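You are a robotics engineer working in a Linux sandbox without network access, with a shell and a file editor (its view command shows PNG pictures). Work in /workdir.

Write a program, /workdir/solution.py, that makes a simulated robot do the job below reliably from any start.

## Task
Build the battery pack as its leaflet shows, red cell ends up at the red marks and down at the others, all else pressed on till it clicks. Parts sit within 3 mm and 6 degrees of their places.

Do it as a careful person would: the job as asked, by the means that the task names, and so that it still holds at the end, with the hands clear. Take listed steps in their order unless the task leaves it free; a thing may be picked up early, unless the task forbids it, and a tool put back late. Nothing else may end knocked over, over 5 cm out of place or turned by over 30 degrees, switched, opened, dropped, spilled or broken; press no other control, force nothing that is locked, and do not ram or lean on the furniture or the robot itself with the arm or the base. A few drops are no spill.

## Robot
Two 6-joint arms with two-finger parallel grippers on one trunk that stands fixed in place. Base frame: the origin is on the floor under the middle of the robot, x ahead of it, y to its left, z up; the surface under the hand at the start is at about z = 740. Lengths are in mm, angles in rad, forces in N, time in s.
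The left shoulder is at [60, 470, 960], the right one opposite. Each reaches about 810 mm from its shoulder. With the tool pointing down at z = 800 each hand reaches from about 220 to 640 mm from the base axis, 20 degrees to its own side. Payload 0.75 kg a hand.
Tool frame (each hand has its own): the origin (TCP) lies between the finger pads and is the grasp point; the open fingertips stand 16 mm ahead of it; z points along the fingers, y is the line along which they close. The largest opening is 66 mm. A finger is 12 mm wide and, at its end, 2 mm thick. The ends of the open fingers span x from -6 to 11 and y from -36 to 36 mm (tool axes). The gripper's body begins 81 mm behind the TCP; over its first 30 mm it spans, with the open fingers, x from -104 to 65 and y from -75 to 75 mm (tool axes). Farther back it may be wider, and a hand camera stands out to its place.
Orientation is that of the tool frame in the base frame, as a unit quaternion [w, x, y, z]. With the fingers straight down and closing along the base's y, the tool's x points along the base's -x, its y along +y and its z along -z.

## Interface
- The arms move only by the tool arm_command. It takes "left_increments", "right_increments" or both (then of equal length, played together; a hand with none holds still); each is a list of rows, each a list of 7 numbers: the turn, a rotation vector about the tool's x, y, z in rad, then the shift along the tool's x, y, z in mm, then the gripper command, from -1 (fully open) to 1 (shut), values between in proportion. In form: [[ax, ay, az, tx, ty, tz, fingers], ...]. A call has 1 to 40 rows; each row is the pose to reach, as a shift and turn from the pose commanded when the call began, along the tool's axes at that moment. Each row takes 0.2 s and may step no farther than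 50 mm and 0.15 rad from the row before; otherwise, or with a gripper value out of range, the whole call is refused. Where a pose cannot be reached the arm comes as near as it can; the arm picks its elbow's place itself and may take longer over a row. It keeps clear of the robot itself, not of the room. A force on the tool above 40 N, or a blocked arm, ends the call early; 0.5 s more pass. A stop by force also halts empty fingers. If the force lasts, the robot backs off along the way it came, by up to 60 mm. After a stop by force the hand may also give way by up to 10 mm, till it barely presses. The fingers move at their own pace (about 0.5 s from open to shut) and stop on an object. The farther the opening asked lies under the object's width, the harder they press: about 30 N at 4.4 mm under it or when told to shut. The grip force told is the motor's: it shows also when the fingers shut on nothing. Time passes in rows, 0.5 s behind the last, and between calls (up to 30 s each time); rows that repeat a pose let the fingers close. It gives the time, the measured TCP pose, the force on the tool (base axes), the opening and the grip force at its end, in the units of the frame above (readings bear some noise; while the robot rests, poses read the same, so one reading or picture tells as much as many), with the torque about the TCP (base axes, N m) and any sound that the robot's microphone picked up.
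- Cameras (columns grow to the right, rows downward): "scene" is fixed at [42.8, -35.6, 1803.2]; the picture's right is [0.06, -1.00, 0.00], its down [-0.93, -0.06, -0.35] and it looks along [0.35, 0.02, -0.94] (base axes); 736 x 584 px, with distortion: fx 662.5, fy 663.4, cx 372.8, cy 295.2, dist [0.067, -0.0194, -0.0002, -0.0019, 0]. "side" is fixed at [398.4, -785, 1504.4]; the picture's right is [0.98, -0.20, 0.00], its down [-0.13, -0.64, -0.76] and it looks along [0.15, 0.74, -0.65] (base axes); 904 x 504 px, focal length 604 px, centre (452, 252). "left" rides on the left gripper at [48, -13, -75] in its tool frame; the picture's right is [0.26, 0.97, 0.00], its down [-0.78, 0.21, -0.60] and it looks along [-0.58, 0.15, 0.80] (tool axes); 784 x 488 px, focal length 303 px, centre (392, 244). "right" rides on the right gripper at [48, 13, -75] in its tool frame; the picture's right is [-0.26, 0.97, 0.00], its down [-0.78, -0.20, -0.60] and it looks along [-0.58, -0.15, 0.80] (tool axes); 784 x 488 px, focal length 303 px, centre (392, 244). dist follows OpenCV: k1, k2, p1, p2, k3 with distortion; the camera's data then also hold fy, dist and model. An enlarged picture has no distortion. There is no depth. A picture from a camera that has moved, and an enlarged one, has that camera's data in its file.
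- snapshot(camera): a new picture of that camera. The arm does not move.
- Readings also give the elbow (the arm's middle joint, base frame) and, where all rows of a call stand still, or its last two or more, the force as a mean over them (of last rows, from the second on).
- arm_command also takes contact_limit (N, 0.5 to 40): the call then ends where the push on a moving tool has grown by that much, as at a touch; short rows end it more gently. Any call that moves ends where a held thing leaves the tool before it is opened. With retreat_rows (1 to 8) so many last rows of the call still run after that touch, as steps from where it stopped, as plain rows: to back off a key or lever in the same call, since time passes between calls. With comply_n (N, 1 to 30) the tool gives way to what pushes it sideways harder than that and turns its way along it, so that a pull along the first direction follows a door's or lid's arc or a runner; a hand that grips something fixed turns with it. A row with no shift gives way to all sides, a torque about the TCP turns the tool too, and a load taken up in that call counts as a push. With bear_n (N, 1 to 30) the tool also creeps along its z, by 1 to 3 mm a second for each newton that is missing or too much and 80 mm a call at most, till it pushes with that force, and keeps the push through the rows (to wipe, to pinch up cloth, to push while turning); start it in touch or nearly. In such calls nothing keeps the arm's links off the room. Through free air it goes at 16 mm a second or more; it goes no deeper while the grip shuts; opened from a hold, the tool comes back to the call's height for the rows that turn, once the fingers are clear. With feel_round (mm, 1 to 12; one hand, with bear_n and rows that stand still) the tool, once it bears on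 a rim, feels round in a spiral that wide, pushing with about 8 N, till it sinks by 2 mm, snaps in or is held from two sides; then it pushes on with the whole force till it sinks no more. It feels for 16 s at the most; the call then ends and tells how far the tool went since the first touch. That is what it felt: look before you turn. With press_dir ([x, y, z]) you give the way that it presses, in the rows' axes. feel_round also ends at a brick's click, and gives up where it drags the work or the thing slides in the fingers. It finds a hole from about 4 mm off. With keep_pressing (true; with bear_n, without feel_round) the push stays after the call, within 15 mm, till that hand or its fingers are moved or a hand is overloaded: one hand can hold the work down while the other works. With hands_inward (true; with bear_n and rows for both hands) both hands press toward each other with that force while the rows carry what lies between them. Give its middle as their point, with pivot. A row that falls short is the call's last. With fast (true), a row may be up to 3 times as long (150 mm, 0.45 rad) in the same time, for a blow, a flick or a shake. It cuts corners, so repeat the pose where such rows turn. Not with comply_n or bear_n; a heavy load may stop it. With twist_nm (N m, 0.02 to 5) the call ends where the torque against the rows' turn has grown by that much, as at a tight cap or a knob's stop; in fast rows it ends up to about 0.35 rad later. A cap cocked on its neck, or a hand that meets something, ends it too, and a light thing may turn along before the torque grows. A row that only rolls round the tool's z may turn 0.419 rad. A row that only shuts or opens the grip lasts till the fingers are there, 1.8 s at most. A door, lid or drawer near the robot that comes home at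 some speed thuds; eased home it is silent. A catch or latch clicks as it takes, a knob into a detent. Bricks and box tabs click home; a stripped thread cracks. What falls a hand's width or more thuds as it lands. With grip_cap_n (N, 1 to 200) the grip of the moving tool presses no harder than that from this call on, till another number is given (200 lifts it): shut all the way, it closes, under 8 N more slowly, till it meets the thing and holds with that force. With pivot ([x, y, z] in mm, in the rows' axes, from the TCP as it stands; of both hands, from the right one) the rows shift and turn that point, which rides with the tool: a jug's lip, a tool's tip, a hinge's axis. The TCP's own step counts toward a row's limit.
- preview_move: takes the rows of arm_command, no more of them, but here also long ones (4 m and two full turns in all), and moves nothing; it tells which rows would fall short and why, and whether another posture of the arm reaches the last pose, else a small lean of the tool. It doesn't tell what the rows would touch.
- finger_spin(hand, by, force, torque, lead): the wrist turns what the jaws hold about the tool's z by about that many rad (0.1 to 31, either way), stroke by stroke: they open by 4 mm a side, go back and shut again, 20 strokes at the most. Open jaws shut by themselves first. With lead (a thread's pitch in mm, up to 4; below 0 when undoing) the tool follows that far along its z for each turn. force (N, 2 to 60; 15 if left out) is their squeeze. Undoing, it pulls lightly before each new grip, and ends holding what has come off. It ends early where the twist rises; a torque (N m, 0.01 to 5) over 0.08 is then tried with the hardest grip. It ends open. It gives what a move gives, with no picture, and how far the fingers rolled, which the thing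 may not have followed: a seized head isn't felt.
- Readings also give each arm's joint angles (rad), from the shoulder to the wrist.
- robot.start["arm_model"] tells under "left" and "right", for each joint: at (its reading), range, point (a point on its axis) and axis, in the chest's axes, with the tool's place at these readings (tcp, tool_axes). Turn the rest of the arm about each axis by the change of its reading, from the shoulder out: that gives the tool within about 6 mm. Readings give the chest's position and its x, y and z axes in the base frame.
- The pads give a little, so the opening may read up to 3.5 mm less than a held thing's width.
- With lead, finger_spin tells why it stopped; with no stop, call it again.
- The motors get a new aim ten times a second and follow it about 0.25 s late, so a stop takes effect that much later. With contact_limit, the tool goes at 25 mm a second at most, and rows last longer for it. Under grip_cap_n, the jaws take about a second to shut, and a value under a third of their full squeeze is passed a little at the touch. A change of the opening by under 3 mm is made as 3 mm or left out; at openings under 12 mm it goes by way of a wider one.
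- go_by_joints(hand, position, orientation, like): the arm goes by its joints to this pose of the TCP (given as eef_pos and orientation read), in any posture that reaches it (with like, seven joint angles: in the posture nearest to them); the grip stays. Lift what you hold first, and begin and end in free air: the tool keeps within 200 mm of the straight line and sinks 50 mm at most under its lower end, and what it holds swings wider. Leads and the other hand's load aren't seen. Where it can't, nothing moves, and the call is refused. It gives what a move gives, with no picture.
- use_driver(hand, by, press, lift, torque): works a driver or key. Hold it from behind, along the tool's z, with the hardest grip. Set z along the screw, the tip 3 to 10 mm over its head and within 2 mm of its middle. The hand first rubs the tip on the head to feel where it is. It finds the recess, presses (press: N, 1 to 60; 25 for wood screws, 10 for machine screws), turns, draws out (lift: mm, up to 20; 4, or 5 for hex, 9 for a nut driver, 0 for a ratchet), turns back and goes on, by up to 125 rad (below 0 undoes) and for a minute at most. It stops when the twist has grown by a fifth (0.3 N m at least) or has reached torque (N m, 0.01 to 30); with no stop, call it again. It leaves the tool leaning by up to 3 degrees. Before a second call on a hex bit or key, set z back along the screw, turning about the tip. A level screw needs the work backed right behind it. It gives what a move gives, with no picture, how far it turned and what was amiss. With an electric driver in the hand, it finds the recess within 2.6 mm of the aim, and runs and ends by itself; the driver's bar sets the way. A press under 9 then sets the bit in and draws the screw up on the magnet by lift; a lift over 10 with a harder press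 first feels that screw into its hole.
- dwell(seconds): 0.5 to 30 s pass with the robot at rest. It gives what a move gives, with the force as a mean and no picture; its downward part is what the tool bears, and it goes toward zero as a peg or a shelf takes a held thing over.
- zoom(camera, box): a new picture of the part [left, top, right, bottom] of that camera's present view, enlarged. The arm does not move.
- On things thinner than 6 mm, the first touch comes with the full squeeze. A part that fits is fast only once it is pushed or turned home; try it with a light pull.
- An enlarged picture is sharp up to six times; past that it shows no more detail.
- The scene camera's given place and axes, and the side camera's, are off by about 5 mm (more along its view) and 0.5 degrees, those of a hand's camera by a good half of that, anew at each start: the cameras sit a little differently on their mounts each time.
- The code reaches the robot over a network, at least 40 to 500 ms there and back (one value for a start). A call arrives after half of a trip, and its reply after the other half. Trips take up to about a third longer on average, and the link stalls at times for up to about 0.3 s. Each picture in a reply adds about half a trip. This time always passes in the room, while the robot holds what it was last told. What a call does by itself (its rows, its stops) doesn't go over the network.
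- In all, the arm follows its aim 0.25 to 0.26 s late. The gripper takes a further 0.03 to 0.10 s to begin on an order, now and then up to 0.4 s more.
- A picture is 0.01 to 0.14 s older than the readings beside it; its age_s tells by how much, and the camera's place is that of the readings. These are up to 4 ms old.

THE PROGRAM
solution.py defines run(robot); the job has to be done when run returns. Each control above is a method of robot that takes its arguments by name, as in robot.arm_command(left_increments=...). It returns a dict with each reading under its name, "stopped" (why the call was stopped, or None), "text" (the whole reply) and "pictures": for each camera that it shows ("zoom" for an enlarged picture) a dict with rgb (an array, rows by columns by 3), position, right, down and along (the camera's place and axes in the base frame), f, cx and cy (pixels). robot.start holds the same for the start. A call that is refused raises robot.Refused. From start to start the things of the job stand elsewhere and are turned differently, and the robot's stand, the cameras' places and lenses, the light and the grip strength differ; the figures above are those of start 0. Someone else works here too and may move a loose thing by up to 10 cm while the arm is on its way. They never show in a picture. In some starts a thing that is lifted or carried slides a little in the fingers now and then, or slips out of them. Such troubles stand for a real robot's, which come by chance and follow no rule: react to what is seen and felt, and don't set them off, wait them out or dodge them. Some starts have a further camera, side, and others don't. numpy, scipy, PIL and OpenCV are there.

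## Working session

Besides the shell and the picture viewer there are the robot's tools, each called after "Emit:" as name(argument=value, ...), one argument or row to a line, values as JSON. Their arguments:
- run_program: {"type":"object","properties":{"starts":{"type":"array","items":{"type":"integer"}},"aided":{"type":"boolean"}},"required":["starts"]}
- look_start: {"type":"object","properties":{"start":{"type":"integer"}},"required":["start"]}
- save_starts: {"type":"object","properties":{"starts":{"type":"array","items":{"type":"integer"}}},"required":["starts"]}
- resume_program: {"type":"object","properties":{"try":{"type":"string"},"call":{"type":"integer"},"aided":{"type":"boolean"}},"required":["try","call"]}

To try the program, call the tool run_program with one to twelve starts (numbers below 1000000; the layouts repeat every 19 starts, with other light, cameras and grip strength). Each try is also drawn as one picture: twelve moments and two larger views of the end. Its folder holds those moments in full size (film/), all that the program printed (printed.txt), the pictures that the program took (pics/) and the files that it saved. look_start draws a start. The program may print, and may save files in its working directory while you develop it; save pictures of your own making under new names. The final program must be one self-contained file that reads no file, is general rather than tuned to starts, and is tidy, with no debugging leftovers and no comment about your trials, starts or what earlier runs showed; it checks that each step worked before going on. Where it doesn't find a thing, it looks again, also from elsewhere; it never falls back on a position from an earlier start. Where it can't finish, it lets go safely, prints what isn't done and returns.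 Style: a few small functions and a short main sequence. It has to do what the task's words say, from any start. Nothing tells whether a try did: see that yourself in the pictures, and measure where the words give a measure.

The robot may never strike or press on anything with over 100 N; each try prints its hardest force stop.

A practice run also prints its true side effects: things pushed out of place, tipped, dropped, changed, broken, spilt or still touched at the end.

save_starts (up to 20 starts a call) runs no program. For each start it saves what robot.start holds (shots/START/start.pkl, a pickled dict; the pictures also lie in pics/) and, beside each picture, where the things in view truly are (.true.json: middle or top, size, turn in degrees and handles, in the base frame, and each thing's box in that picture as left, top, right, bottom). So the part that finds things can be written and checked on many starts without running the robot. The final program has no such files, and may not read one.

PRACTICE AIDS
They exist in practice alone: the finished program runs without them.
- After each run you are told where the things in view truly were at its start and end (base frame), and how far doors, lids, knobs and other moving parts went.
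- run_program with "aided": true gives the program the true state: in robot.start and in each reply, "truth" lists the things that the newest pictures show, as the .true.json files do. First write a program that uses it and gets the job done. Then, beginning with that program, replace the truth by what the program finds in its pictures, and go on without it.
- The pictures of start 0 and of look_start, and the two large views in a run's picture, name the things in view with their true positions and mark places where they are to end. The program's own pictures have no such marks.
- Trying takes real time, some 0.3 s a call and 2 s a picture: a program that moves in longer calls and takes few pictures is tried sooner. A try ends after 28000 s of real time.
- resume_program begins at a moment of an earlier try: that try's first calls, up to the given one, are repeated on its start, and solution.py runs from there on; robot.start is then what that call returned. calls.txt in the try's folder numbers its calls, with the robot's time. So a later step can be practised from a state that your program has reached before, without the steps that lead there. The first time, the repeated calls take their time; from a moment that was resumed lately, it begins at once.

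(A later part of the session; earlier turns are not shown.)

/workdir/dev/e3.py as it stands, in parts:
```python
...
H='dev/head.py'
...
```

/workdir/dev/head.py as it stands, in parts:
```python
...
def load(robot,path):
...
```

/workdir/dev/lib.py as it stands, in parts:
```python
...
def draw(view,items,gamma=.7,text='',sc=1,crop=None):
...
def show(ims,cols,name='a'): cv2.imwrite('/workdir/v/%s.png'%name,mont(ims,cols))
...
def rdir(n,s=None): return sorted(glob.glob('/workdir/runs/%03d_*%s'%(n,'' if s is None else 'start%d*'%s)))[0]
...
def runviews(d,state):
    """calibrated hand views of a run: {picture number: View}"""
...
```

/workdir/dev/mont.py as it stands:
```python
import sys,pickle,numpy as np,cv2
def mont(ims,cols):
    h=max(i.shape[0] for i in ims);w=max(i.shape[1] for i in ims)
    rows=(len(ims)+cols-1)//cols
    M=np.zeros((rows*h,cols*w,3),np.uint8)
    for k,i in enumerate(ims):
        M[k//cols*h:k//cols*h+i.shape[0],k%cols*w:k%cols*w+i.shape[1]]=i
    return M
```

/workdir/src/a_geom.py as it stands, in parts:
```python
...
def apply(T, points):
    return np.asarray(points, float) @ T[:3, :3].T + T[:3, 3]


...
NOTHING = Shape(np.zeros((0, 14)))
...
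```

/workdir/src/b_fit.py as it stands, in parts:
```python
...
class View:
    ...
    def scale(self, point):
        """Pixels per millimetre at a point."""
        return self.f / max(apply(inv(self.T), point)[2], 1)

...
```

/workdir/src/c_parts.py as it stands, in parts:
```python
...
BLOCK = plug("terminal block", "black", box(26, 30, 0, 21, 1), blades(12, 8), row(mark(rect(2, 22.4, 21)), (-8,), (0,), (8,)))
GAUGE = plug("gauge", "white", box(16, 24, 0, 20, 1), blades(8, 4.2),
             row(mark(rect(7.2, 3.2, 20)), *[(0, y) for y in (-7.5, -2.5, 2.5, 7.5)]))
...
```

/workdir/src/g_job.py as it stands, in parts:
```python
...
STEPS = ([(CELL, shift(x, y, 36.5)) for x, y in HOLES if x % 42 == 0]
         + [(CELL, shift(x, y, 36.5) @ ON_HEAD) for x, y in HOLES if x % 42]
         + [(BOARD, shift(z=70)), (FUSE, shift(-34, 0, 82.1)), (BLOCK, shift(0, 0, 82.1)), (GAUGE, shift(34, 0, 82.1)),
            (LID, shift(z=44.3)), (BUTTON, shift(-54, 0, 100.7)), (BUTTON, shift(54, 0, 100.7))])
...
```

```bash
cd /workdir && cat src/h_work.py; cat mk.sh d.sh
```

```text
# ---------------------------------------------------------------- the job

class Job(Bench):
    """The moves that build the pack. Each raises a Setback where it finds that it has not worked."""

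    carried = None

    def approach(self, choose):
        """Go over the part of the best plan and look at it, till the plan fits what is seen."""
        for _ in range(4):
            plan = choose()
            arm, thing, before = plan.arm, plan.thing, plan.thing.T
            if plan.score == NEVER:
                raise Setback(f"the {thing.kind.name} is out of reach")
            self.park(self.other(arm))
            above = overhead(plan.start @ plan.grip, thing.kind, plan.grip, self.room().ceiling)
            arm.travel(aimed(raised(above, 15), thing.middle()), self.heights())
            view = arm.look(thing.middle(), norm(thing.kind.size) / 2 + 25)
            self.locate(thing, view)
            change = between(before, thing.T, thing.kind.middle)
            if norm(change[:3]) < 6 * DEG and norm(change[3:]) < 5:
                return plan, inv(before) @ plan.start, view
        raise Setback(f"the {thing.kind.name} is not seen clearly")

    def take(self, choose):
        """Pick up a part. Gives the plan that it is held by."""
        plan, turn, view = self.approach(choose)
        arm, thing, kind, ceiling = plan.arm, plan.thing, plan.thing.kind, self.room().ceiling
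        arm.opening = min(plan.width + 2 * PLAY, 66)
        arm.move(overhead(thing.T @ turn @ plan.grip, kind, plan.grip, ceiling - 20))
        arm.lower(thing.T @ turn @ plan.grip, stop=28)
        near = arm.look(thing.middle(), norm(kind.size) / 2 + 12)
        near.screen += shapes(self.things(thing))
        if refine([near], kind.shape, thing.T, thing.T, spread(3, 3))[1] < .35:
            raise Setback(f"the {kind.name} is gone")
        thing.T = refine([view, near], kind.shape, thing.T, thing.T, spread(3, 3))[0]
        self.failed.append(thing.T @ turn @ plan.grip)
        if arm.lower(self.failed[-1], tolerance=1.5) > 3:
            raise Setback(f"the fingers do not get down to the {kind.name}")
        arm.set_fingers(0)
        plan.grip, self.carried = kind.squared(inv(thing.T @ turn) @ arm.tool()), plan
        arm.load = kind.shape.at(inv(plan.grip))
        self.check_hold(plan)
        arm.rise(overhead(arm.tool(), kind, plan.grip, ceiling)[2, 3] - arm.tool()[2, 3])
        self.check_hold(plan)
        self.failed.pop()
        return plan

    def check_hold(self, plan):
        if plan.arm.width() < 3:
            self.carried, plan.arm.load = None, NOTHING
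            raise Setback(f"the {plan.thing.kind.name} is not in the fingers")
        plan.thing.T = plan.arm.tool() @ inv(plan.grip)

    def carry(self, plan):
        room = self.room(plan.thing)
        plan.arm.travel(overhead(plan.tool(), plan.thing.kind, plan.grip, room.ceiling), room.heights)
        self.check_hold(plan)

    def regrip(self, plan):
        """Check that a part can still reach its seat as it now lies in the fingers, and turn it where that is easier."""
        kind = plan.thing.kind
        options = self.room(plan.thing).rate(kind.held_by([plan.grip], [plan.width], [0]), plan.end, slack=kind.drop + 3)
        scores = options.scores[self.arms.index(plan.arm), :, 0]
        if scores.max() == NEVER:
            raise Setback(f"the {kind.name} has slid too far in the fingers")
        best = 0 if scores[0] > scores.max() - 1 else scores.argmax()
        plan.end, plan.gap = options.poses[best], options.gaps[best, 0]
        return best > 0

    def let_go(self, plan):
        plan.arm.set_fingers(max(plan.width, plan.arm.width()) + 2 * PLAY)
        self.carried, plan.arm.load = None, NOTHING
        plan.arm.rise(max(self.room().ceiling - apply(plan.arm.tool(), TIP)[2], 40))
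        plan.arm.set_fingers(NARROW)

    def lay_down(self, plan):
        """Put a held part on a free place."""
        arm, thing = plan.arm, plan.thing
        self.carry(plan)
        view, before = arm.look(thing.middle(), norm(thing.kind.size) / 2 + 15), thing.T
        if self.find_part([view], thing, in_fingers(arm.tool(), thing.T)) < .5:
            thing.T = before
        plan.grip = inv(thing.T) @ arm.tool()
        if arm.lower(raised(plan.tool(), -1.5), gate=1.5, tolerance=3) > 20:
            self.failed.append(plan.tool())
            raise Setback(f"there is no room to lay down the {thing.kind.name}")
        thing.T = arm.tool() @ inv(plan.grip)
        self.let_go(plan)
        thing.T = shift(*between(plan.end, thing.T, thing.kind.middle)[3:5]) @ plan.end

    def watch(self, arm, thing, place, lookouts, count):
        """Views of a part and its place: by the hand that works there, and by the other one from so many lookouts."""
        watcher, spot, views = self.other(arm), (thing.middle() + place[:3, 3]) / 2, []
        radius = max(norm(spot - place[:3, 3]) + 25, .6 * norm(thing.kind.size), 42)
        for T in lookouts[:count]:
            watcher.travel(T, self.heights())
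            views.append((watcher.look(spot, radius), arm.tool()))
        for view, tool in views * bool(self.carried):
            view.back = tool @ inv(arm.tool())
        lookouts[:count] = lookouts[:count][::-1]
        return [arm.look(spot, radius)] + [view for view, _ in views]

    def aim_at_seat(self, plan, lookouts, count):
        """See how the held part lies over its seat, and correct the plan by that."""
        arm, thing, seat = plan.arm, plan.thing, inv(self.holder.T) @ plan.end
        for count in (count, 2):
            views = self.watch(arm, thing, plan.end, lookouts, count)
            self.check_hold(plan)
            if self.sight(views, thing, in_fingers(arm.tool(), thing.T)) > .45:
                plan.end, plan.grip = self.holder.T @ seat, inv(thing.T) @ arm.tool()
                arm.load = thing.kind.shape.at(inv(plan.grip))
                return
        raise Setback(f"the {thing.kind.name} is not seen in the fingers")

    def descend(self, plan, lookouts, count):
        """Bring a held part down through the narrow places on its way, as far as it goes without force."""
        arm, kind = plan.arm, plan.thing.kind
        self.aim_at_seat(plan, lookouts, count)
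        if self.regrip(plan):
            self.park(self.other(arm))
            self.carry(plan)
            lookouts[:] = self.lookouts(arm, plan.tool(), plan.thing, plan.end)
            self.aim_at_seat(plan, lookouts, count)
        for gate in kind.gates:
            if plan.height() > gate + 16:
                if arm.lower(plan.tool(), plan.nose(), gate + 10, gate) > gate + 16:
                    return
                self.aim_at_seat(plan, lookouts, count)
            arm.lower(plan.tool(), plan.nose(), plan.gap if kind.drop else gate - 1, gate, kind.leeway)

    def insert(self, plan):
        """Bring a held part into its seat, pressing it home unless it is a cell."""
        arm, thing, kind, clicks = plan.arm, plan.thing, plan.thing.kind, self.link.clicks
        self.carry(plan)
        lookouts, lead = self.lookouts(arm, plan.tool(), thing, plan.end), kind.gates[-1]
        for attempt in range(6):
            self.descend(plan, lookouts, 2 if attempt > 1 or kind in (BOARD, LID) else 1)
            if kind is not CELL and self.link.clicks == clicks:
                self.aim_at_seat(plan, lookouts, 1)
                if plan.height() < lead + 2 and norm(arm.miss(plan.tool(), plan.nose())[3:5]) < 2.5:
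                    arm.press(plan.tool(), TIP, 1 if kind is FUSE else 2.5)
            if self.link.clicks > clicks or plan.height() < (lead - 12 if kind is CELL else 2):
                break
            arm.rise(max(lead + 14 - plan.height(), 12))
        else:
            self.failed.append(plan.tool())
            raise Setback(f"the {kind.name} does not go in")
        self.let_go(plan)
        self.confirm(arm, thing, inv(self.holder.T) @ plan.end, lookouts, clicks)

    def inspect(self, arm, thing, seat, lookouts):
        """See whether a part that was let go sits in its seat, from a second place if it does not seem to."""
        for count in (1, 2):
            thing.T = place = self.holder.T @ seat
            thing.perched = self.sight(self.watch(arm, thing, place, lookouts, count), thing, in_seat(place)) > .4
            off = between(self.holder.T @ seat, thing.T, thing.kind.middle)
            if thing.perched and norm(off[:2]) < 5 * DEG and norm(off[3:]) < 2.5:
                return True
            arm.travel(aimed(raised(arm.tool(), 40), place[:3, 3]), self.heights())
        if not thing.perched or norm(off[:2]) > 15 * DEG or norm(off[3:5]) > 4:
            raise Setback(f"the {thing.kind.name} is not in its place")
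        return False

    def push_home(self, thing):
        """Press on a part's top with an edge of the shut fingertips. Gives the arm that did it."""
        kind, room = thing.kind, self.room(thing)
        crown = thing.middle() + thing.T[:3, :3] @ kind.crown + Z * kind.size[2] / 2
        tools = [hand_pose(crown, heading * DEG, lean * DEG, roll) @ shift(-edge, 0, -TIP[2]) for heading, lean, (roll, edge)
                 in itertools.product(range(-90, 91, 15), (15, 22, 30, 40), ((0, 8.65), (np.pi, -1.4)))]
        scores = room.rate(kind.held_by(inv(thing.T) @ tools, [0] * len(tools), [0] * len(tools)), thing.T, slack=3).scores[:, 0]
        if scores.max() == NEVER:
            raise Setback(f"the top of the {kind.name} is out of reach")
        a, i = np.unravel_index(scores.argmax(), scores.shape)
        arm, point = self.arms[a], apply(inv(tools[i]), crown)
        self.park(self.other(arm))
        arm.set_fingers(0)
        arm.travel(raised(tools[i], 40), self.heights())
        arm.lower(tools[i], point, 1, 1)
        arm.press(raised(tools[i], -8), point, 2.5)
        arm.rise(40)
        arm.set_fingers(NARROW)
        return arm

    def confirm(self, arm, thing, seat, lookouts, clicks):
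        """Push on a part till it has clicked, or a cell till it is down, and count it as built."""
        for pushes in range(3):
            seated = self.inspect(arm, thing, seat, lookouts)
            if self.link.clicks > clicks or seated and (thing.kind is CELL or pushes == 2):
                break
            if pushes == 2:
                raise Setback(f"the {thing.kind.name} does not go home")
            arm = self.push_home(thing)
            lookouts = self.lookouts(arm, raised(arm.tool(), -40), thing, thing.T)
        if not seated:
            print(f"the {thing.kind.name} has clicked, but does not seem to sit square")
        thing.T = self.holder.T @ seat
        self.loose.remove(thing)
        self.built.append(thing)
        self.level_pack()

    def clear_the_back(self):
        """Fetch the parts that the grown pack would bar the way to, and put back the holder if it had to go for that."""
        def aside(thing):
            seats = [self.site @ seat for kind, seat in STEPS if kind is thing.kind and thing in cut]
            there = Room(self.arms, self.survey.fixed).rate(thing.kind, seats[0], slack=thing.kind.drop) if seats else None
            return relay(thing, self.room(thing), self.barred(*(other for other in cut if other is not thing)), there)

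        for _ in range(14):
            cut = self.cut_off()
            if cut:
                first = min(cut, key=lambda thing: len(self.blockers(thing)))
                things = [other for other in self.blockers(first) if other not in cut] or [first]
                self.lay_down(self.take(lambda: max(map(aside, things), key=lambda plan: plan.score > NEVER)))
            elif norm(between(self.site, self.holder.T, HOLDER.middle) * [100, 100, 100, 1, 1, 1]) > 20:
                self.lay_down(self.take(lambda: self.plan([self.holder], self.site)))
            else:
                return
        raise Setback("the parts behind the holder do not come free")

    def fit(self, kind, seat):
        """Do one step of the leaflet, by way of a free place where no grip suits both ends."""
        def choose():
            things = [thing for thing in self.loose if thing.kind is kind]
            if not things:
                raise Setback(f"no {kind.name} is in sight")
            right_way_up = [thing for thing in things if kind is not CELL or thing.T[2, 2] * seat[2, 2] > -.5]
            return self.plan(right_way_up or things, self.holder.T @ seat)

        for _ in range(4):
            plan = self.take(choose)
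            if plan.final:
                return self.insert(plan)
            self.lay_down(plan)
        raise Setback(f"no grip suits the {kind.name}")

    def put_away(self):
        """Lay down what is held, and take both hands out of the way."""
        for arm in self.arms:
            if apply(arm.tool(), TIP)[2] < MAT + 120:
                if not self.carried or self.carried.arm is not arm:
                    arm.set_fingers(max(arm.opening, NARROW))
                arm.rise(MAT + 135 - apply(arm.tool(), TIP)[2])
        plan = self.carried
        if plan:
            self.park(self.other(plan.arm))
            kind, room = plan.thing.kind, self.room(plan.thing)
            places = room.free_places(kind, self.barred()) + [plan.start]
            options = room.rate(kind.held_by([plan.grip], [plan.width], [0]), places, slack=6)
            scores = options.scores[self.arms.index(plan.arm), :, 0]
            plan.end = options.poses[scores.argmax()] if scores.max() > NEVER else plan.start
            self.lay_down(plan)
        self.park(*self.arms)

    def persist(self, tries, action, *details):
        """Do something; after a setback, clear the hands, look over the table and try anew."""
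        for attempt in range(tries):
            try:
                if attempt:
                    self.put_away()
                if attempt and self.survey:
                    self.take_stock()
                return action(*details)
            except (Setback, self.robot.Refused) as setback:
                print("setback:", setback)
        raise Setback("too many setbacks")


def run(robot):
    job = Job(robot)
    try:
        job.persist(4, job.get_ready)
        job.persist(8, job.clear_the_back)
        for kind, seat in STEPS:
            job.persist(8, job.fit, kind, seat)
    except Setback:
        print("not done:", ", ".join(kind.name for kind, _ in STEPS[len(job.built):]))
    try:
        job.put_away()
    except (Setback, robot.Refused) as setback:
        print("the hands are not clear:", setback)
cd /workdir; cat src/*.py dev/head.py dev/$1.py > solution.py; python -m py_compile solution.py
#!/bin/bash
# d.sh RUN START [grep args]
f=$(ls -d /workdir/runs/$(printf %03d $1)_*start$2* | head -1); shift; shift
if [ $# -gt 0 ]; then grep -E "$@" $f/dev.txt; else cat $f/dev.txt; fi
```

```bash
cd /workdir && cat dev/head.py dev/x0.py dev/x19.py; ls dev runs | tr '\n' ' '
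```

```text
# ================= dev
import pickle, time
LOG=[];NOW=[0];real_run=run
class Spy:
    def __init__(s,r,n=0): s.r=r;s.start=r.start;s.Refused=r.Refused;s.n=n;s.m=0
    def __getattr__(s,name):
        def f(**k):
            s.m+=1
            try: r=getattr(s.r,name)(**k)
            except s.Refused as e: LOG.append((s.n,'refused '+name,k,dict(text=str(e)),s.m));log('refused',name,str(e)[:100]);raise
            s.n+=1;LOG.append((s.n,name,k,{a:b for a,b in r.items() if a!='pictures'},s.m));NOW[0]=r.get('t',NOW[0])
            if r.get('stopped') or 'out of reach' in r['text']: log('!! stopped',name,r.get('stopped'),'reach'*('out of reach' in r['text']))
            if 'heard:' in r['text']: log('   heard',r['text'].partition('heard:')[2].split('\n')[0][:50])
            return r
        return f
np.set_printoptions(suppress=True,linewidth=200,precision=1)
def fmt(T): v=twist(T);return '%s %s'%((v[:3]/DEG).round(1),v[3:].round(1))
def desc(T): return 'lean%.0f head%.0f cam%s tiltY%.0f'%(np.degrees(np.arccos(-T[2,2])),np.degrees(np.arctan2(T[1,2],T[0,2])),'up' if T[2,0]>.2 else 'dn' if T[2,0]<-.2 else 'side',np.degrees(np.arcsin(T[2,1])))
KINDS={k.name:k for k in(HOLDER,LID,BOARD,CELL,BLOCK,FUSE,GAUGE,BUTTON)}
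def save(job,plan=None):
    pk=lambda ts:[(t.kind.name,t.T) for t in ts]
    d=dict(n=job.robot.n,arms=[{k:v for k,v in a.__dict__.items() if k in('errors','opening','aim','mount')} for a in job.arms],holder=job.holder.T,built=pk(job.built),loose=pk(job.loose),
       correction=job.correction,site=job.site)
    if plan: d['plan']=dict(plan.__dict__,arm=job.arms.index(plan.arm),thing=job.things().index(plan.thing))
    else: d['survey']={k:getattr(job.survey,k) for k in('ground','fixed','table')}
    pickle.dump(d,open('state%d.pkl'%d['n'],'wb'))
def load(robot,path):
    import types
    d=pickle.load(open(path,'rb'));robot.n=d['n'];job=Job.__new__(Job);job.robot=robot;job.arms=[];job.failed=[];job.stands=NOTHING
    st=pickle.load(open('/workdir/shots/0/start.pkl','rb'))
    job.link=Link(types.SimpleNamespace(start=st));job.link.robot=robot
    for h,a in zip(('left','right'),d['arms']):
        arm=Arm(job.link,h);arm.__dict__.update(a);job.arms.append(arm)
    r=robot.start if 'left_width' in robot.start else robot.r.dwell(seconds=.5)
    if r is not robot.start: robot.n+=1
    job.link.reply=r
    up=lambda ts:[Thing(KINDS[n],T) for n,T in ts]
    job.holder=Thing(HOLDER,d['holder']);job.built=up(d['built']);job.loose=up(d['loose']);job.correction=d['correction'];job.site=d.get('site',d['holder']);job.survey=types.SimpleNamespace(**d['survey'])
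    return job
def dev_main(robot): real_run(robot)
def run(robot):
    robot=Spy(robot)
    try: dev_main(robot)
    except Exception:
        import traceback;t=traceback.format_exc();log(t);print(t.strip().split('\n')[-1][:150])
    finally: pickle.dump(LOG,open('log.pkl','wb'))
def overlay(view,items,text=''):
    im=(255*(view.rgb[:,:,::-1]/255)**.7).astype(np.uint8).copy();keep=view.screen
    for k,(shape,T,screen) in enumerate(items):
        view.screen=keep if screen is None else screen
        _,uv,n,l=view.edges(shape,T);t=n@[[0,-1],[1,0]]*l[:,None]*.2
        for a,b in zip(uv-t,uv+t): cv2.line(im,tuple((a*16).astype(int)),tuple((b*16).astype(int)),[(255,0,255),(0,255,0),(255,255,0)][k%3],1,cv2.LINE_AA,4)
    view.screen=keep;cv2.putText(im,'%d %s'%(view.m,text),(5,18),0,.6,(0,0,255),2);cv2.imwrite('o%03d.jpg'%view.m,im)
def log(*a):
    with open('dev.txt','a') as f: f.write(' '.join(map(str,(LOG[-1][0] if LOG else '','%ds'%NOW[0],*a)))+'\n')
def wrap(cls,name,after,before=None):
    f=getattr(cls,name)
    def g(*a,**k):
        n0=len(LOG);b=before(*a,**k) if before else None
        try: r=f(*a,**k)
        except Setback as e: log(name,'SETBACK',e);raise
        after(r,b if before else len(LOG)-n0,*a,**k);return r
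    setattr(cls,name,g)
def _take(p,n,job,*a): log('TAKEN',p.thing.kind.name,p.arm.hand,'final' if p.final else 'relay','%.1f'%p.score,'w',p.width,p.arm.width(),desc(p.start@p.grip),p.start[:3,3].round(),'->',desc(p.end@p.grip),p.end[:3,3].round(),'tip',apply(p.grip,TIP));save(job,p)
wrap(Job,'take',_take)
def _look(r,n,arm,*a): r.m=LOG[-1][4]
wrap(Arm,'look',_look)
wrap(Arm,'sink',lambda r,n,arm,miss,point,drop,rough:open('sink.txt','a').write('%s %s %s drop %.1f %s F %s %s\n'%(LOG[-1][0],miss[:3]/DEG,miss[3:],drop,'R'*bool(rough),arm.read('ft_force'),arm.link.reply.get('heard',''))))
wrap(Arm,'lower',lambda r,n,arm,T,point=TIP,*a,**k:log('   lower',n,arm.miss(T,point)[:3]/DEG,arm.miss(T,point)[3:],arm.read('ft_force')))
def _press(r,n,arm,T,point,pace):
    ls=[l[3] for l in LOG[len(LOG)-n:] if 't' in l[3]];p=np.array(ls[-1][arm.hand+'_eef_pos'])
    log('   press',n,'F',max(l[arm.hand+'_ft_force'][2] for l in ls),'miss',arm.miss(T,point)[:3]/DEG,arm.miss(T,point)[3:])
    open('sink.txt','a').write('%s press '%LOG[-1][0]+' '.join('%s%.0f'%(np.array(l[arm.hand+'_eef_pos'])-p,l[arm.hand+'_ft_force'][2]) for l in ls)+'\n')
wrap(Arm,'press',_press)
def _locate(r,T,job,thing,view): log('  locate',thing.kind.name,'q%.2f'%r,thing.middle(),'moved',between(T,thing.T,thing.kind.middle)*[57,57,57,1,1,1],[view.m]);overlay(view,[(thing.kind.shape,thing.T,None)],'locate')
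wrap(Job,'locate',_locate,lambda job,thing,view:thing.T)
def _sight(r,b,job,views,thing,*a):
    base=job.base(thing.kind)
    log('  sight q%.2f'%r,'part',between(b[0],thing.T,thing.kind.middle)*[57,57,57,1,1,1],'pack',between(b[1],job.holder.T,HOLDER.middle)*[57,57,57,1,1,1],[v.m for v in views])
    pickle.dump(dict(views=[(v.m,T) for v,T in zip(views,b[2])],hands=[(a.tool(),a.width()) for a in job.arms],holder=b[1],kind=thing.kind.name,T=b[0],args=a,n=len(job.built),back=[v.back for v in views],after=(thing.T,job.holder.T,[v.T for v in views])),open('sight%d.pkl'%views[0].m,'wb'))
    for v in views: overlay(v,[(thing.kind.shape,v.back@thing.T,v.screen+base.shape()),(base.kind.shape,base.T,v.screen+thing.shape())],'sight')
wrap(Job,'sight',_sight,lambda job,views,thing,*a:(thing.T,job.holder.T,[v.T for v in views]))
wrap(Job,'inspect',lambda r,n,job,arm,thing,seat,*a:log('  inspect',r,fmt(inv(job.holder.T@seat)@thing.T)))
wrap(Job,'push_home',lambda r,n,job,thing:log('  PUSHED',r.hand,desc(r.tool())))
wrap(Job,'confirm',lambda r,n,job,arm,thing,*a:log('BUILT',len(job.built),thing.kind.name))
wrap(Job,'lay_down',lambda r,n,job,p:log('LAID',p.thing.kind.name,p.thing.middle()))
def _stock(r,n,job): log('STOCK holder',fmt(job.holder.T),*['%s%s'%(t.kind.name[:2],t.middle().round().astype(int)) for t in job.loose]);save(job)
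wrap(Job,'take_stock',_stock)
_cal=calibrate
def calibrate(arms,holder,heights):
    try: _cal(arms,holder,heights)
    except Setback as e: log('calibrate SETBACK',e);raise
    log('CALIBRATED',*[a.errors*np.r_[[57.3]*9,1,1,1] for a in arms],fmt(holder.T))
for _n in('insert','fit','put_away','clear_the_back','get_ready'): wrap(Job,_n,lambda *a,**k:0)

def dev_main(robot):
    job=Job(robot);job.get_ready();job.persist(4,job.clear_the_back)
    STEPS[1:10]=[]
    for kind,seat in STEPS: job.persist(4,job.fit,kind,seat)
    job.put_away()
dev: an6.pkl an6.py an6.txt an6b.py an6c.py b1.py b2.py c1.py c2.py c3.py c4.py c5.py c6.py c7.py c8.py c9.py d.sh e1.py e2.py e3.py e4.py ed.py g.py g2.py head.py k1.py k2.py kin.py lib.py m.py mont.py o.py o1 o2 opt.py opt2.py opt3.py p1.py p2.py p3.py p4.py p5.py p6.py p7.py p8.py par.py pl.py q1.py q2.py q3.py q4.py q5.py q6.py r1.py r2.py r3.py r4.py r5.py r6.py r7.py r8.py r9.py s1.py s2.py s3.py s4.py s5.py s6.py s7.py sg.py sh56.pkl src_ctx5a st.pkl sv.py t1.py t2.py t3.py t3.sh t4.py t5.py things19.pkl things20.pkl things21.pkl things22.pkl things23.pkl things24.pkl things25.pkl things26.pkl things27.pkl things28.pkl things29.pkl things30.pkl things31.pkl things32.pkl things33.pkl things34.pkl things35.pkl things36.pkl things37.pkl tr.py x0.py x1.py x10.py x11.py x12.py x13.py x14.py x15.py x16.py x17.py x18.py x19.py x2.py x3.py x4.py x5.py x6.py x7.py x8.py x9.py  runs: 002_start0 003_start0 004_start0 005_start0 006_start1 006_start4 007_start19 007_start20 007_start21 007_start22 007_start23 007_start24 007_start25 007_start26 007_start27 007_start28 008_start29 008_start30 008_start31 008_start32 008_start33 008_start34 008_start35 008_start36 008_start37 009_start1 009_start4 010_start1 010_start4 011_start1 012_start1 013_start1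 014_start1 015_start1 016_start1 017_start1 018_start1 019_start1 020_start1 021_start4 022_start45 022_start46 022_start50 022_start56 023_start1 024_start45 025_start46 026_start31 026_start32 026_start35 026_start37 027_start31 027_start32 027_start35 027_start37 028_start32 028_start35 028_start50 028_start56 029_start32 029_start35 029_start50 029_start56 030_start38 030_start39 030_start41 030_start47 
```

```bash
cd /workdir && bash d.sh 30 47 | sed -n '/TAKEN lid/,$p' | cut -c1-220 | head -70
```

```text
934 1086s TAKEN lid right final 5.7 w 54 53.3 lean21 head-104 camup tiltY-0 [ 567. -318.  751.] -> lean22 head90 camup tiltY-0 [514. -34. 795.] tip [-2.9  0.  40. ]
934 1086s refused go_by_joints it found no way there; nothing moved
936 1089s refused go_by_joints it found no way there; nothing moved
947 1103s   sight q0.42 part [ 0.1 -1.1 -0.2 -0.7 -0.2 -0.2] pack [ 0.  -0.7 -0.1  0.   0.  -0.5] [959, 955, 958]
952 1112s   sight q0.40 part [ 0.2 -1.2 -0.2 -0.7 -0.1 -0.1] pack [-0.1  0.4  0.  -0.1 -0.3 -1.2] [964, 960, 963]
952 1112s insert SETBACK the lid is not seen in the fingers
952 1112s fit SETBACK the lid is not seen in the fingers
954 1119s refused go_by_joints it found no way there; nothing moved
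954 1119s refused go_by_joints it found no way there; nothing moved
973 1141s    lower 14 [-0.9  0.3 -0. ] [-1.  -1.9 -1.7] [-1.6, -1.9, 11.0]
977 1148s LAID lid [387.1 -49.9 781.1]
996 1151s STOCK holder [ -0.    0.  -86.7] [519.6 -25.9 751. ] li[387 -51 781] bu[ 449 -113  758] bu[ 276 -104  747]
999 1165s   locate lid q0.67 [386.2 -50.4 780.5] moved [ 1.7  1.2 -0.  -0.4  0.7 -0.7] [1013]
1004 1172s    lower 4 [0.  0.2 0.2] [ -0.6  -0.8 -27.9] [0.1, -2.7, 3.1]
1011 1178s    lower 6 [-0.4 -0.3  0.6] [ 0.3 -1.1  0.7] [-0.8, 7.1, 3.0]
1014 1183s TAKEN lid left final 6.3 w 54 53.3 lean45 head-1 camup tiltY1 [387. -51. 751.] -> lean45 head-87 camup tiltY-0 [520. -26. 795.] tip [ 3.1 -0.  41.5]
1014 1183s refused go_by_joints it found no way there; nothing moved
1016 1187s refused go_by_joints it found no way there; nothing moved
1028 1201s   sight q0.67 part [-0.4  1.3  0.4 -0.1  1.4  0.4] pack [-0.  -0.1  0.5 -2.2  1.6 -1.2] [1044, 1040, 1043]
1030 1208s    lower 2 [-0.8 -0.7  0.5] [ -0.2  -0.4 -39.7] [4.1, -2.8, 1.9]
1035 1213s   sight q0.69 part [-0.1 -0.1  0.2  0.3 -0.4 -0.2] pack [ 0.1  0.  -0.1  0.5 -0.3  0.2] [1051, 1047, 1050]
1042 1223s    lower 7 [-0.8 -0.2  0.4] [  0.1  -0.6 -29.4] [-0.3, 1.7, 1.8]
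1044 1225s    lower 2 [0.1 0.2 0.1] [  0.1   0.3 -15.7] [2.4, -1.9, 2.2]
1049 1229s   sight q0.72 part [-0.2  0.1 -0.1  0.   0.4  0. ] pack [-0.2 -0.3  0.1 -0.   0.1  0.1] [1065, 1061, 1064]
1055 1239s    lower 6 [-0.1 -0.3 -0.2] [-0.4 -0.5 -4.3] [-0.2, 1.3, 1.8]
1057 1239s   sight q0.71 part [ 0.1 -0.1 -0.1  0.4 -0.2  0.2] pack [-0.1  0.2 -0.2  0.1 -0.2  0.2] [1073, 1072]
1070 1255s    press 13 F 31.7 miss [ 1.6 -0.7 -0.3] [-1.  -0.3 -2.3]
1077 1262s   sight q0.71 part [ 0.3 -0.7  0.1 -0.4  0.3  1. ] pack [ 0.2 -0.1 -0.2 -0.   0.3 -0.5] [1093, 1089, 1092]
1077 1262s    lower 0 [ 1.2 -0.3 -0.3] [  0.4   0.5 -16.1] [6.9, -6.5, -4.4]
1084 1272s    lower 7 [ 1.2  0.  -0.4] [-0.3  0.2 -4.8] [3.2, -2.8, 1.6]
1086 1272s   sight q0.73 part [-0.  -0.5  0.   0.2 -0.4  0. ] pack [0.1 0.4 0.2 0.8 3.8 1.3] [1102, 1101]
1093 1282s   sight q0.72 part [-0.1  0.3 -0.1 -0.3  0.3  0.1] pack [-0.1 -0.3 -0.1 -1.3 -3.8 -0.7] [1109, 1105, 1108]
1093 1282s    lower 0 [0.7 0.2 0.1] [  0.3  -0.4 -15.4] [-1.8, 1.1, -4.2]
1102 1295s    lower 9 [ 1.1  0.2 -0.1] [-0.8  0.2 -4.7] [-2.4, 0.9, 1.9]
1104 1295s   sight q0.73 part [-0.   0.2  0.   0.1  0.1 -0.5] pack [-0.1  0.  -0.2 -0.   0.1 -0.2] [1120, 1119]
1118 1311s    press 14 F 33.0 miss [ 2.1 -0.4  0.6] [ 0.3 -1.5 -2.8]
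1125 1318s   sight q0.72 part [ 0.2 -0.4  0.1  0.4 -0.3  0.7] pack [-0.   0.  -1.  -1.   0.3  0.2] [1141, 1137, 1140]
1125 1318s    lower 0 [ 1.3 -0.5 -0. ] [  1.   -0.2 -12.4] [2.8, -2.4, -6.0]
1132 1328s    lower 7 [ 0.6  0.4 -0.3] [-0.6 -0.1 -4.9] [-2.3, 1.5, 2.4]
1134 1328s   sight q0.73 part [ 0.1 -0.4 -0.1 -0.1  0.3 -0.4] pack [ 0.2  0.5  0.2 -0.1  1.7  0.8] [1150, 1149]
1148 1344s    press 14 F 32.6 miss [0.6 1.3 0.3] [0.2 0.2 0.2]
1154 1350s   sight q0.67 part [-1.2 -1.2 -0.2  0.1 -1.   2.5] pack [-0.1  0.   0.2  0.6 -1.3  0.5] [1170, 1169]
1154 1350s   inspect True [ 1.1 -1.1 -0.4] [0.4 0.1 2. ]
1166 1368s    lower 7 [-0.4 -0.1  0.1] [-0.1 -0.5 -0.8] [-0.3, 0.5, 2.3]
1180 1381s    press 14 F 33.1 miss [ 0.9 -0.7  0.3] [-0.6 -0.8 -6.6]
1183 1386s   PUSHED left lean40 head-77 camdn tiltY-1
1187 1389s   sight q0.66 part [-1.3 -1.3 -1.  -0.2 -0.3  1.4] pack [ 0.2  0.1 -0.5  0.1 -1.5 -0.5] [1203, 1202]
1187 1389s   inspect True [ 1.4 -1.6 -0.6] [-0.5  0.4  1.9]
1203 1408s    lower 11 [ 0.   0.2 -0. ] [-0.1 -0.4 -1.4] [-1.8, 1.0, 2.6]
1216 1420s    press 13 F 32.4 miss [ 0.9 -0.3 -0.2] [-0.6 -0.2 -7.3]
1219 1425s   PUSHED left lean40 head-76 camdn tiltY-1
1223 1428s   sight q0.52 part [-0.8 -1.2 -0.7 -0.1  1.8  1.7] pack [-0.  -0.3  0.4  0.2  1.5 -0.2] [1239, 1238]
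1223 1428s   inspect True [ 0.8 -0.8 -1.1] [0.2 0.3 2. ]
1223 1428s BUILT 15 lid
1228 1437s   locate button q0.80 [ 448.  -112.6  758.1] moved [-2.  -1.5  0.1 -0.5  0.9  0.1] [1244]
1233 1444s    lower 4 [ 0.3  0.  -0.4] [  0.5  -0.4 -28.3] [-0.5, 0.0, 2.8]
1241 1450s    lower 7 [-0.1 -0.3 -0.4] [0.8 1.7 1.7] [-1.1, -2.0, 3.2]
1244 1456s TAKEN button right relay 3.7 w 17.0 15.8 lean23 head20 camup tiltY-1 [ 449. -115.  758.] -> lean23 head90 camup tiltY-0 [375.  56. 758.] tip [-3.6  1.1  1.5]
1244 1456s refused go_by_joints it found no way there; nothing moved
1262 1477s    lower 14 [-0.4  0.5  0.2] [-0.5 -1.2 -2.5] [-1.8, -3.2, 10.3]
1266 1485s LAID button [374.5  57.1 758. ]
1271 1493s   locate button q0.73 [373.8  57.8 759.6] moved [-0.1 -0.5  0.1 -0.7  0.7  1.6] [1288]
1276 1500s    lower 4 [ 0.2  0.3 -0.1] [ -1.   -1.7 -26.8] [-0.3, -0.3, 2.6]
1284 1507s    lower 7 [0.6 0.6 0.7] [ 0.2 -1.2  0.2] [-2.4, 6.1, 3.8]
1287 1512s TAKEN button left final 5.7 w 22.0 20.8 lean46 head-0 camdn tiltY-0 [376.  57. 758.] -> lean44 head-87 camup tiltY-0 [515.  30. 852.] tip [0.1 0.  4.8]
1294 1520s   sight q0.69 part [ 0.5 -0.5 -0.   0.8 -1.  -0.9] pack [-0.4 -0.7 -0.8 -1.  -0.5 -0. ] [1311, 1310]
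1300 1527s    lower 6 [-0.   0.   0.1] [-0.6 -0.9 -6.1] [1.0, -0.7, 1.8]
1302 1527s   sight q0.69 part [ 0.1  0.1 -0.1 -0.3  0.5  1.4] pack [-0.   0.6 -0.4 -1.1  0.3  1.1] [1319, 1318]
1309 1535s    heard  snap
1310 1536s    press 8 F 14.6 miss [ 1.1 -0.2 -0.6] [-1.7 -1.2  0.2]
```

```bash
cd /workdir && cat dev/lib.py dev/o.py dev/s6.py dev/s4.py dev/sg.py; ls runs/030_start47 | head -30 | tr '\n' ' '
```

```text
import sys,glob,json,pickle,time
sys.path.insert(0,'/workdir/dev')
from mont import mont
for _f in sorted(glob.glob('/workdir/src/*.py')): exec(compile(open(_f).read(),_f,'exec'))
np.set_printoptions(suppress=True,linewidth=200,precision=2)
def rundir(n): return sorted(glob.glob('/workdir/runs/%03d_*'%n))[0]
def pic(run,n):
    f=glob.glob(rundir(run)+'/pics/%03d_*.png'%n)[0];p=json.load(open(f[:-4]+'.json'));p['rgb']=cv2.imread(f)[:,:,::-1].copy();return p
def draw(view,items,gamma=.7,text='',sc=1,crop=None):
    im=(255*(view.rgb[:,:,::-1]/255)**gamma).astype(np.uint8).copy()
    if sc!=1: im=cv2.resize(im,None,fx=sc,fy=sc,interpolation=cv2.INTER_CUBIC if sc>1 else cv2.INTER_AREA)
    for k,(shape,T) in enumerate(items):
        _,uv,n,l=view.edges(shape,T);t=n@[[0,-1],[1,0]]*l[:,None]*.25
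        for a,b in zip(uv-t,uv+t): cv2.line(im,tuple((((a+.5)*sc-.5)*16).astype(int)),tuple((((b+.5)*sc-.5)*16).astype(int)),[(255,0,255),(0,255,0),(255,255,0),(0,0,255)][k%4],1,cv2.LINE_AA,4)
    if crop is not None:
        u,v=(view.project(crop[0])*sc).astype(int);r=crop[1];im=np.pad(im,((r,r),(r,r),(0,0)));u=np.clip(u,0,im.shape[1]-2*r);v=np.clip(v,0,im.shape[0]-2*r);im=im[v:v+2*r,u:u+2*r].copy()
    cv2.putText(im,text,(5,18),0,.55,(0,0,255),2)
    return im
def show(ims,cols,name='a'): cv2.imwrite('/workdir/v/%s.png'%name,mont(ims,cols))
def fmt(T): v=twist(T);return '%s %s'%((v[:3]/DEG).round(1),v[3:].round(1))
def rdir(n,s=None): return sorted(glob.glob('/workdir/runs/%03d_*%s'%(n,'' if s is None else 'start%d*'%s)))[0]
def rpic(d,n):
    f=glob.glob(d+'/pics/%03d_*.png'%n)[0];p=json.load(open(f[:-4]+'.json'));p['rgb']=cv2.imread(f)[:,:,::-1].copy();return p
KINDS={k.name:k for k in(HOLDER,LID,BOARD,CELL,BLOCK,FUSE,GAUGE,BUTTON)}
import types
def runviews(d,state):
    """calibrated hand views of a run: {picture number: View}"""
    L=pickle.load(open(d+'/log.pkl','rb'));S=pickle.load(open(state,'rb'));st=pickle.load(open('/workdir/shots/0/start.pkl','rb'));arms={}
    link=Link(types.SimpleNamespace(start=st))
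    for h,a in zip(('left','right'),S['arms']):
        arm=Arm(link,h);arm.__dict__.update(a);arms[h]=arm
    out={};files=sorted(glob.glob(d+'/pics/*_zoom.png'),key=lambda f:int(f.split('/')[-1].split('_')[0]))[-sum(l[1]=='zoom' for l in L):];files=dict(zip([l[4] for l in L if l[1]=='zoom'],files))
    for n,name,k,r,m in L:
        if 'left_width' in r: link.reply=r
        if name=='zoom' and k['camera'] in arms:
            a=arms[k['camera']];p=rpic(d,int(files[m].split('/')[-1].split('_')[0]));v=View(p,a.camera(p,a.joints()),fingers(a.width()).at(a.tool()));v.fingers=v.screen;v.gripper=GRIPPER.at(a.tool());v.tool=v.T@inv(a.mount@untwist(a.errors[6:]));v.hand=a.hand;v.m=m;out[m]=v
    return out
def zooms(d):
    L=pickle.load(open(d+'/log.pkl','rb'));files=sorted(glob.glob(d+'/pics/*_zoom.png'),key=lambda f:int(f.split('/')[-1].split('_')[0]));ms=[l[4] for l in L if l[1]=='zoom'];return dict(zip(ms[::-1],files[::-1]))
import sys,cv2,glob,pickle
sys.path.insert(0,'/workdir/dev')
from mont import mont
d=sorted(glob.glob('/workdir/runs/%03d_*'%int(sys.argv[1].split(':')[0])+('start%s*'%sys.argv[1].split(':')[1] if ':' in sys.argv[1] else '')))[0]
cols=int(sys.argv[2]);sc=float(sys.argv[3]);ims=[]
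L=pickle.load(open(d+'/log.pkl','rb'));files=sorted(glob.glob(d+'/pics/*_zoom.png'),key=lambda f:int(f.split('/')[-1].split('_')[0]));Z=dict(zip([l[4] for l in L if l[1]=='zoom'][::-1],files[::-1]))
for n in sys.argv[4:]:
    f=(n[-1]!='r' and glob.glob(d+'/o%03d.jpg'%int(n))) or [Z[int(n.rstrip('r'))]]
    im=cv2.imread(f[0])
    if f[0].endswith('png'): im=(255*(im/255)**.7).astype('uint8');cv2.putText(im,n,(5,18),0,.6,(0,0,255),2)
    ims.append(cv2.resize(im,None,fx=sc,fy=sc,interpolation=cv2.INTER_AREA))
cv2.imwrite('/workdir/v/a.png',mont(ims,cols))
from lib import *
ims=[]
for run,s,ms in((30,47,(1073,1120,1170,1203,1239,1333)),(29,50,(631,643)),(30,39,(1366,1386,1429)),(29,35,(640,))):
  d=rdir(run,s);st=sorted(glob.glob(d+'/state*.pkl'))[0];V=runviews(d,st)
  for m in ms:
    S=pickle.load(open(d+'/sight%d.pkl'%m,'rb'));v=V[m];c=apply(S['after'][1],[14,0,100])
    ims.append(draw(v,[],.6,'%d:%d'%(s,m),5.5/v.scale(c),(c,190)))
show(ims,4)
from sg import *
import lib
def model(h,sl,r,c,ribs,crease=True):
    stem=lib.solid(rect(6-2*c,12-2*c,-sl),rect(6,12,c-sl),rect(6,12,0));body=lib.box(14,22,0,h,r)
    if not crease: body=Shape(body.edges[body.edges[:,13]<2],body.solids)
    return body+stem+(lib.row(lib.mark(rect(1,16,h+.2)),(-3,),(0,),(3,)) if ribs else NOTHING)
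Ms=dict(old=model(9,8,1,1.2,0),a=model(10,7,1.5,1,1),b=model(10,7,1.5,1,1,0),c=model(10,7,2,1,1,0),d=model(10,7,1,1,1,0),e=model(10,7,1.5,1,0,0),f=model(10,7,1.5,1,0,1),g=model(10,7,1.2,1,0,0),h=model(10,7,1.8,1,0,0),i=model(10,7,1.5,.6,0,0),j=model(10,7,1.5,1.4,0,0),k=model(10,7,2.1,1,0,0))
name=sys.argv[1:];VV={}
Ss=[S for S in sights(29,[35,50]) if S['kind']=='button' and len(S['args'][0][0])>12]
for nm in name:
  BUTTON.shape=Ms[nm];out=[];qs=[]
  for S in Ss:
    if S['s'] not in VV: VV[S['s']]=runviews(S['d'],S['state'])
    vs=load_views(S,False)
    for v in vs: v.fingers=VV[S['s']][v.m].fingers;v.gripper=VV[S['s']][v.m].gripper
    tool=VV[S['s']][S['m']].tool
    job=Job.__new__(Job);job.holder=Thing(HOLDER,S['holder']);st=STEPS[:1]+STEPS[10:];job.built=[Thing(k,S['holder']@seat) for k,seat in st[:S['n']]];th=Thing(BUTTON,S['T']);job.loose=[th]
    q=job.sight(vs,th,in_fingers(tool,th.T));rel=inv(tool)@th.T;qs.append(q)
    out.append('%d:%.0f%s'%(S['m'],np.degrees(np.arctan2(rel[0,2],-rel[2,2])),'*'*(len(vs)>2)))
  print(nm,'q%.3f'%np.mean(qs),' '.join(out),flush=True)
from opt import *
def sights(run,starts=None):
    out=[]
    for d in sorted(glob.glob('/workdir/runs/%03d_*'%run)):
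        s=int(d.split('start')[1].split('_')[0])
        if starts and s not in starts: continue
        Zs=zooms(d);states={int(f.split('state')[1][:-4]):f for f in glob.glob(d+'/state*.pkl')};L=pickle.load(open(d+'/log.pkl','rb'));n_of={l[4]:l[0] for l in L}
        for f in sorted(glob.glob(d+'/sight*.pkl'),key=lambda f:int(f.split('sight')[1][:-4])):
            S=pickle.load(open(f,'rb'));S['d']=d;S['s']=s;S['m']=S['views'][0][0];S['files']=[Zs[m] for m,_ in S['views']]
            S['state']=states[max(n for n in states if n<=n_of[S['m']])];out.append(S)
    return out
def load_views(S,after=True):
    vs=[]
    for f,(m,T0),T1 in zip(S['files'],S['views'],S['after'][2]):
        p=json.load(open(f[:-4]+'.json'));p['rgb']=cv2.imread(f)[:,:,::-1].copy();v=View(p,T1 if after else T0);v.m=m;vs.append(v)
    return vs
def hands(S): return sum((lib.fingers(w).at(T) for T,w in S['hands']),NOTHING)
def built(S,H): return [Thing(k,H@seat) for k,seat in STEPS[:S['n']]]
def items_for(Ss,kind,as_base=False):
    items=[];poses={}
    for S in Ss:
        H=S['after'][1];things=[Thing(HOLDER,H)]+built(S,H)+[Thing(KINDS[S['kind']],S['after'][0])]
        mine=[t for t in (things if as_base else things[-1:]) if t.kind is kind]
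        if not mine: continue
        for v in load_views(S):
            v.screen=hands(S)+shapes(t for t in things if t is not mine[-1]);items.append(dict(view=v,arg=0,key=(S['s'],S['m'])))
        poses[S['s'],S['m']]=mine[-1].T
    return items,poses
def G(p): return type('P',(),p)
def crops(items,poses,s,idx,r=130,sc=1.5,cols=5):
    show([draw(items[i]['view'],[(s,poses[items[i]['key']])],sc=sc,crop=(apply(poses[items[i]['key']],s.corners().mean(0)),r),text=str(items[i]['view'].m)) for i in idx],cols)
calls.txt dev.txt film film.png log.pkl o101.jpg o1013.jpg o1040.jpg o1043.jpg o1044.jpg o1047.jpg o1050.jpg o1051.jpg o1061.jpg o1064.jpg o1065.jpg o1072.jpg o1073.jpg o1089.jpg o1092.jpg o1093.jpg o1101.jpg o1102.jpg o1105.jpg o1108.jpg o1109.jpg o1119.jpg o1120.jpg o1137.jpg o1140.jpg 
```

```bash
cd /workdir && python dev/o.py 30:47 3 .62 959 955 958 1073 1072 1120 1119 1150 1149
```

```text
(no output)
```

View /workdir/v/a.png

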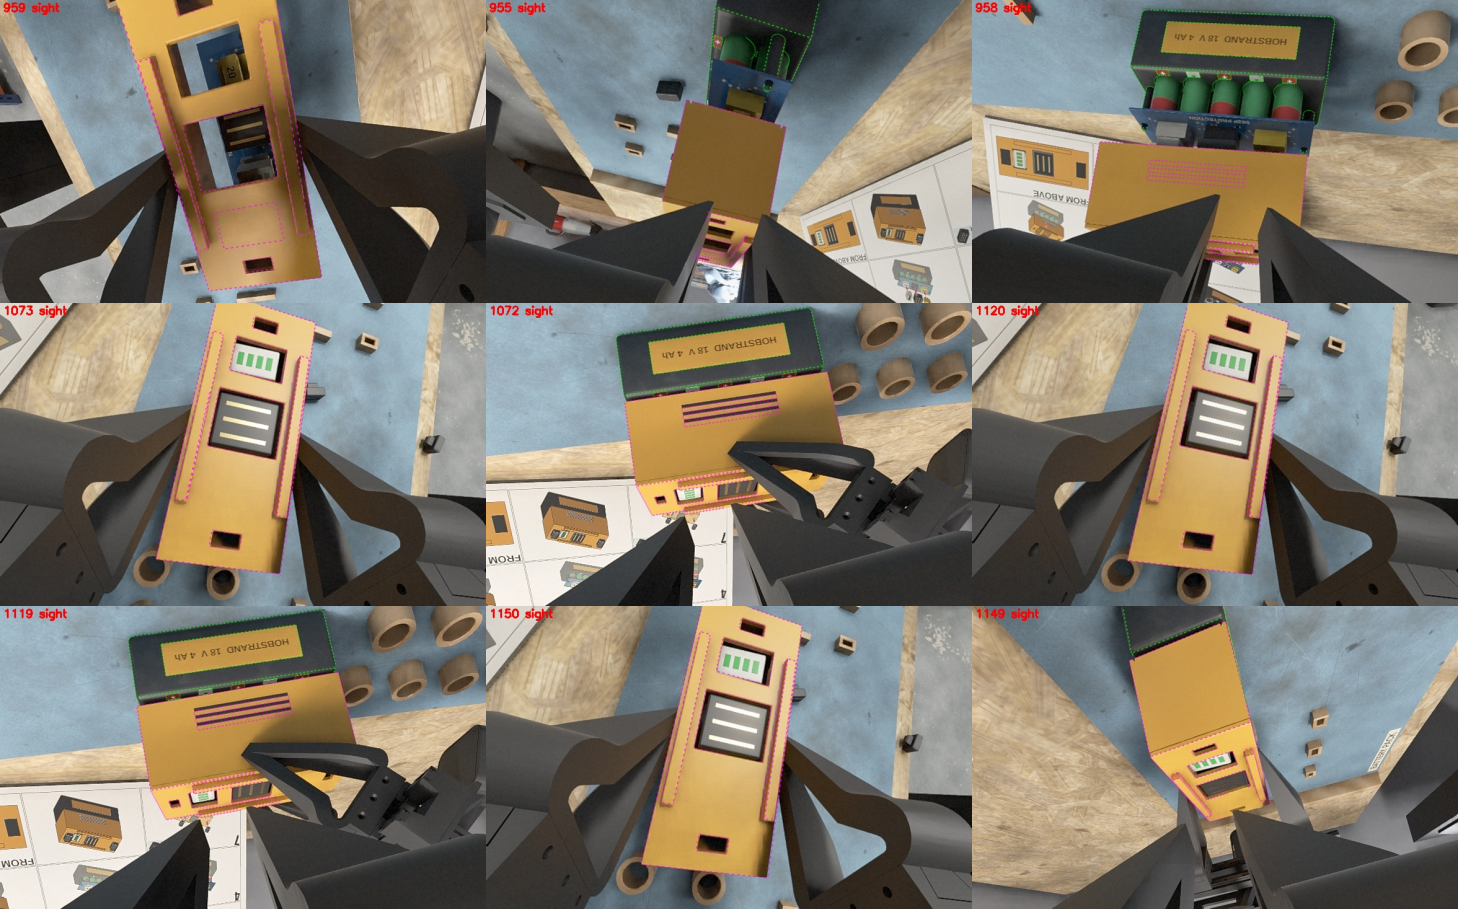

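```bash
cd /workdir/dev && cat > s8.py <<'E'
from lib import *
ims=[]
for run,s,ms in((30,47,(1065,1073,1120,1150,1170,1239)),):
  d=rdir(run,s);st=sorted(glob.glob(d+'/state*.pkl'))[0];V=runviews(d,st)
  for m in ms:
    S=pickle.load(open(d+'/sight%d.pkl'%m,'rb'));v=V[m];H=S['after'][1];c=apply(H,[14,0,100]);v.screen=NOTHING
    ims.append(draw(v,[(BLOCK.shape,H@STEPS[12][1]),(GAUGE.shape,H@STEPS[13][1])],.6,'%d:%d'%(s,m),7/v.scale(c),(c,240)))
show(ims,3)
E
python s8.py
```

```text
(no output)
```

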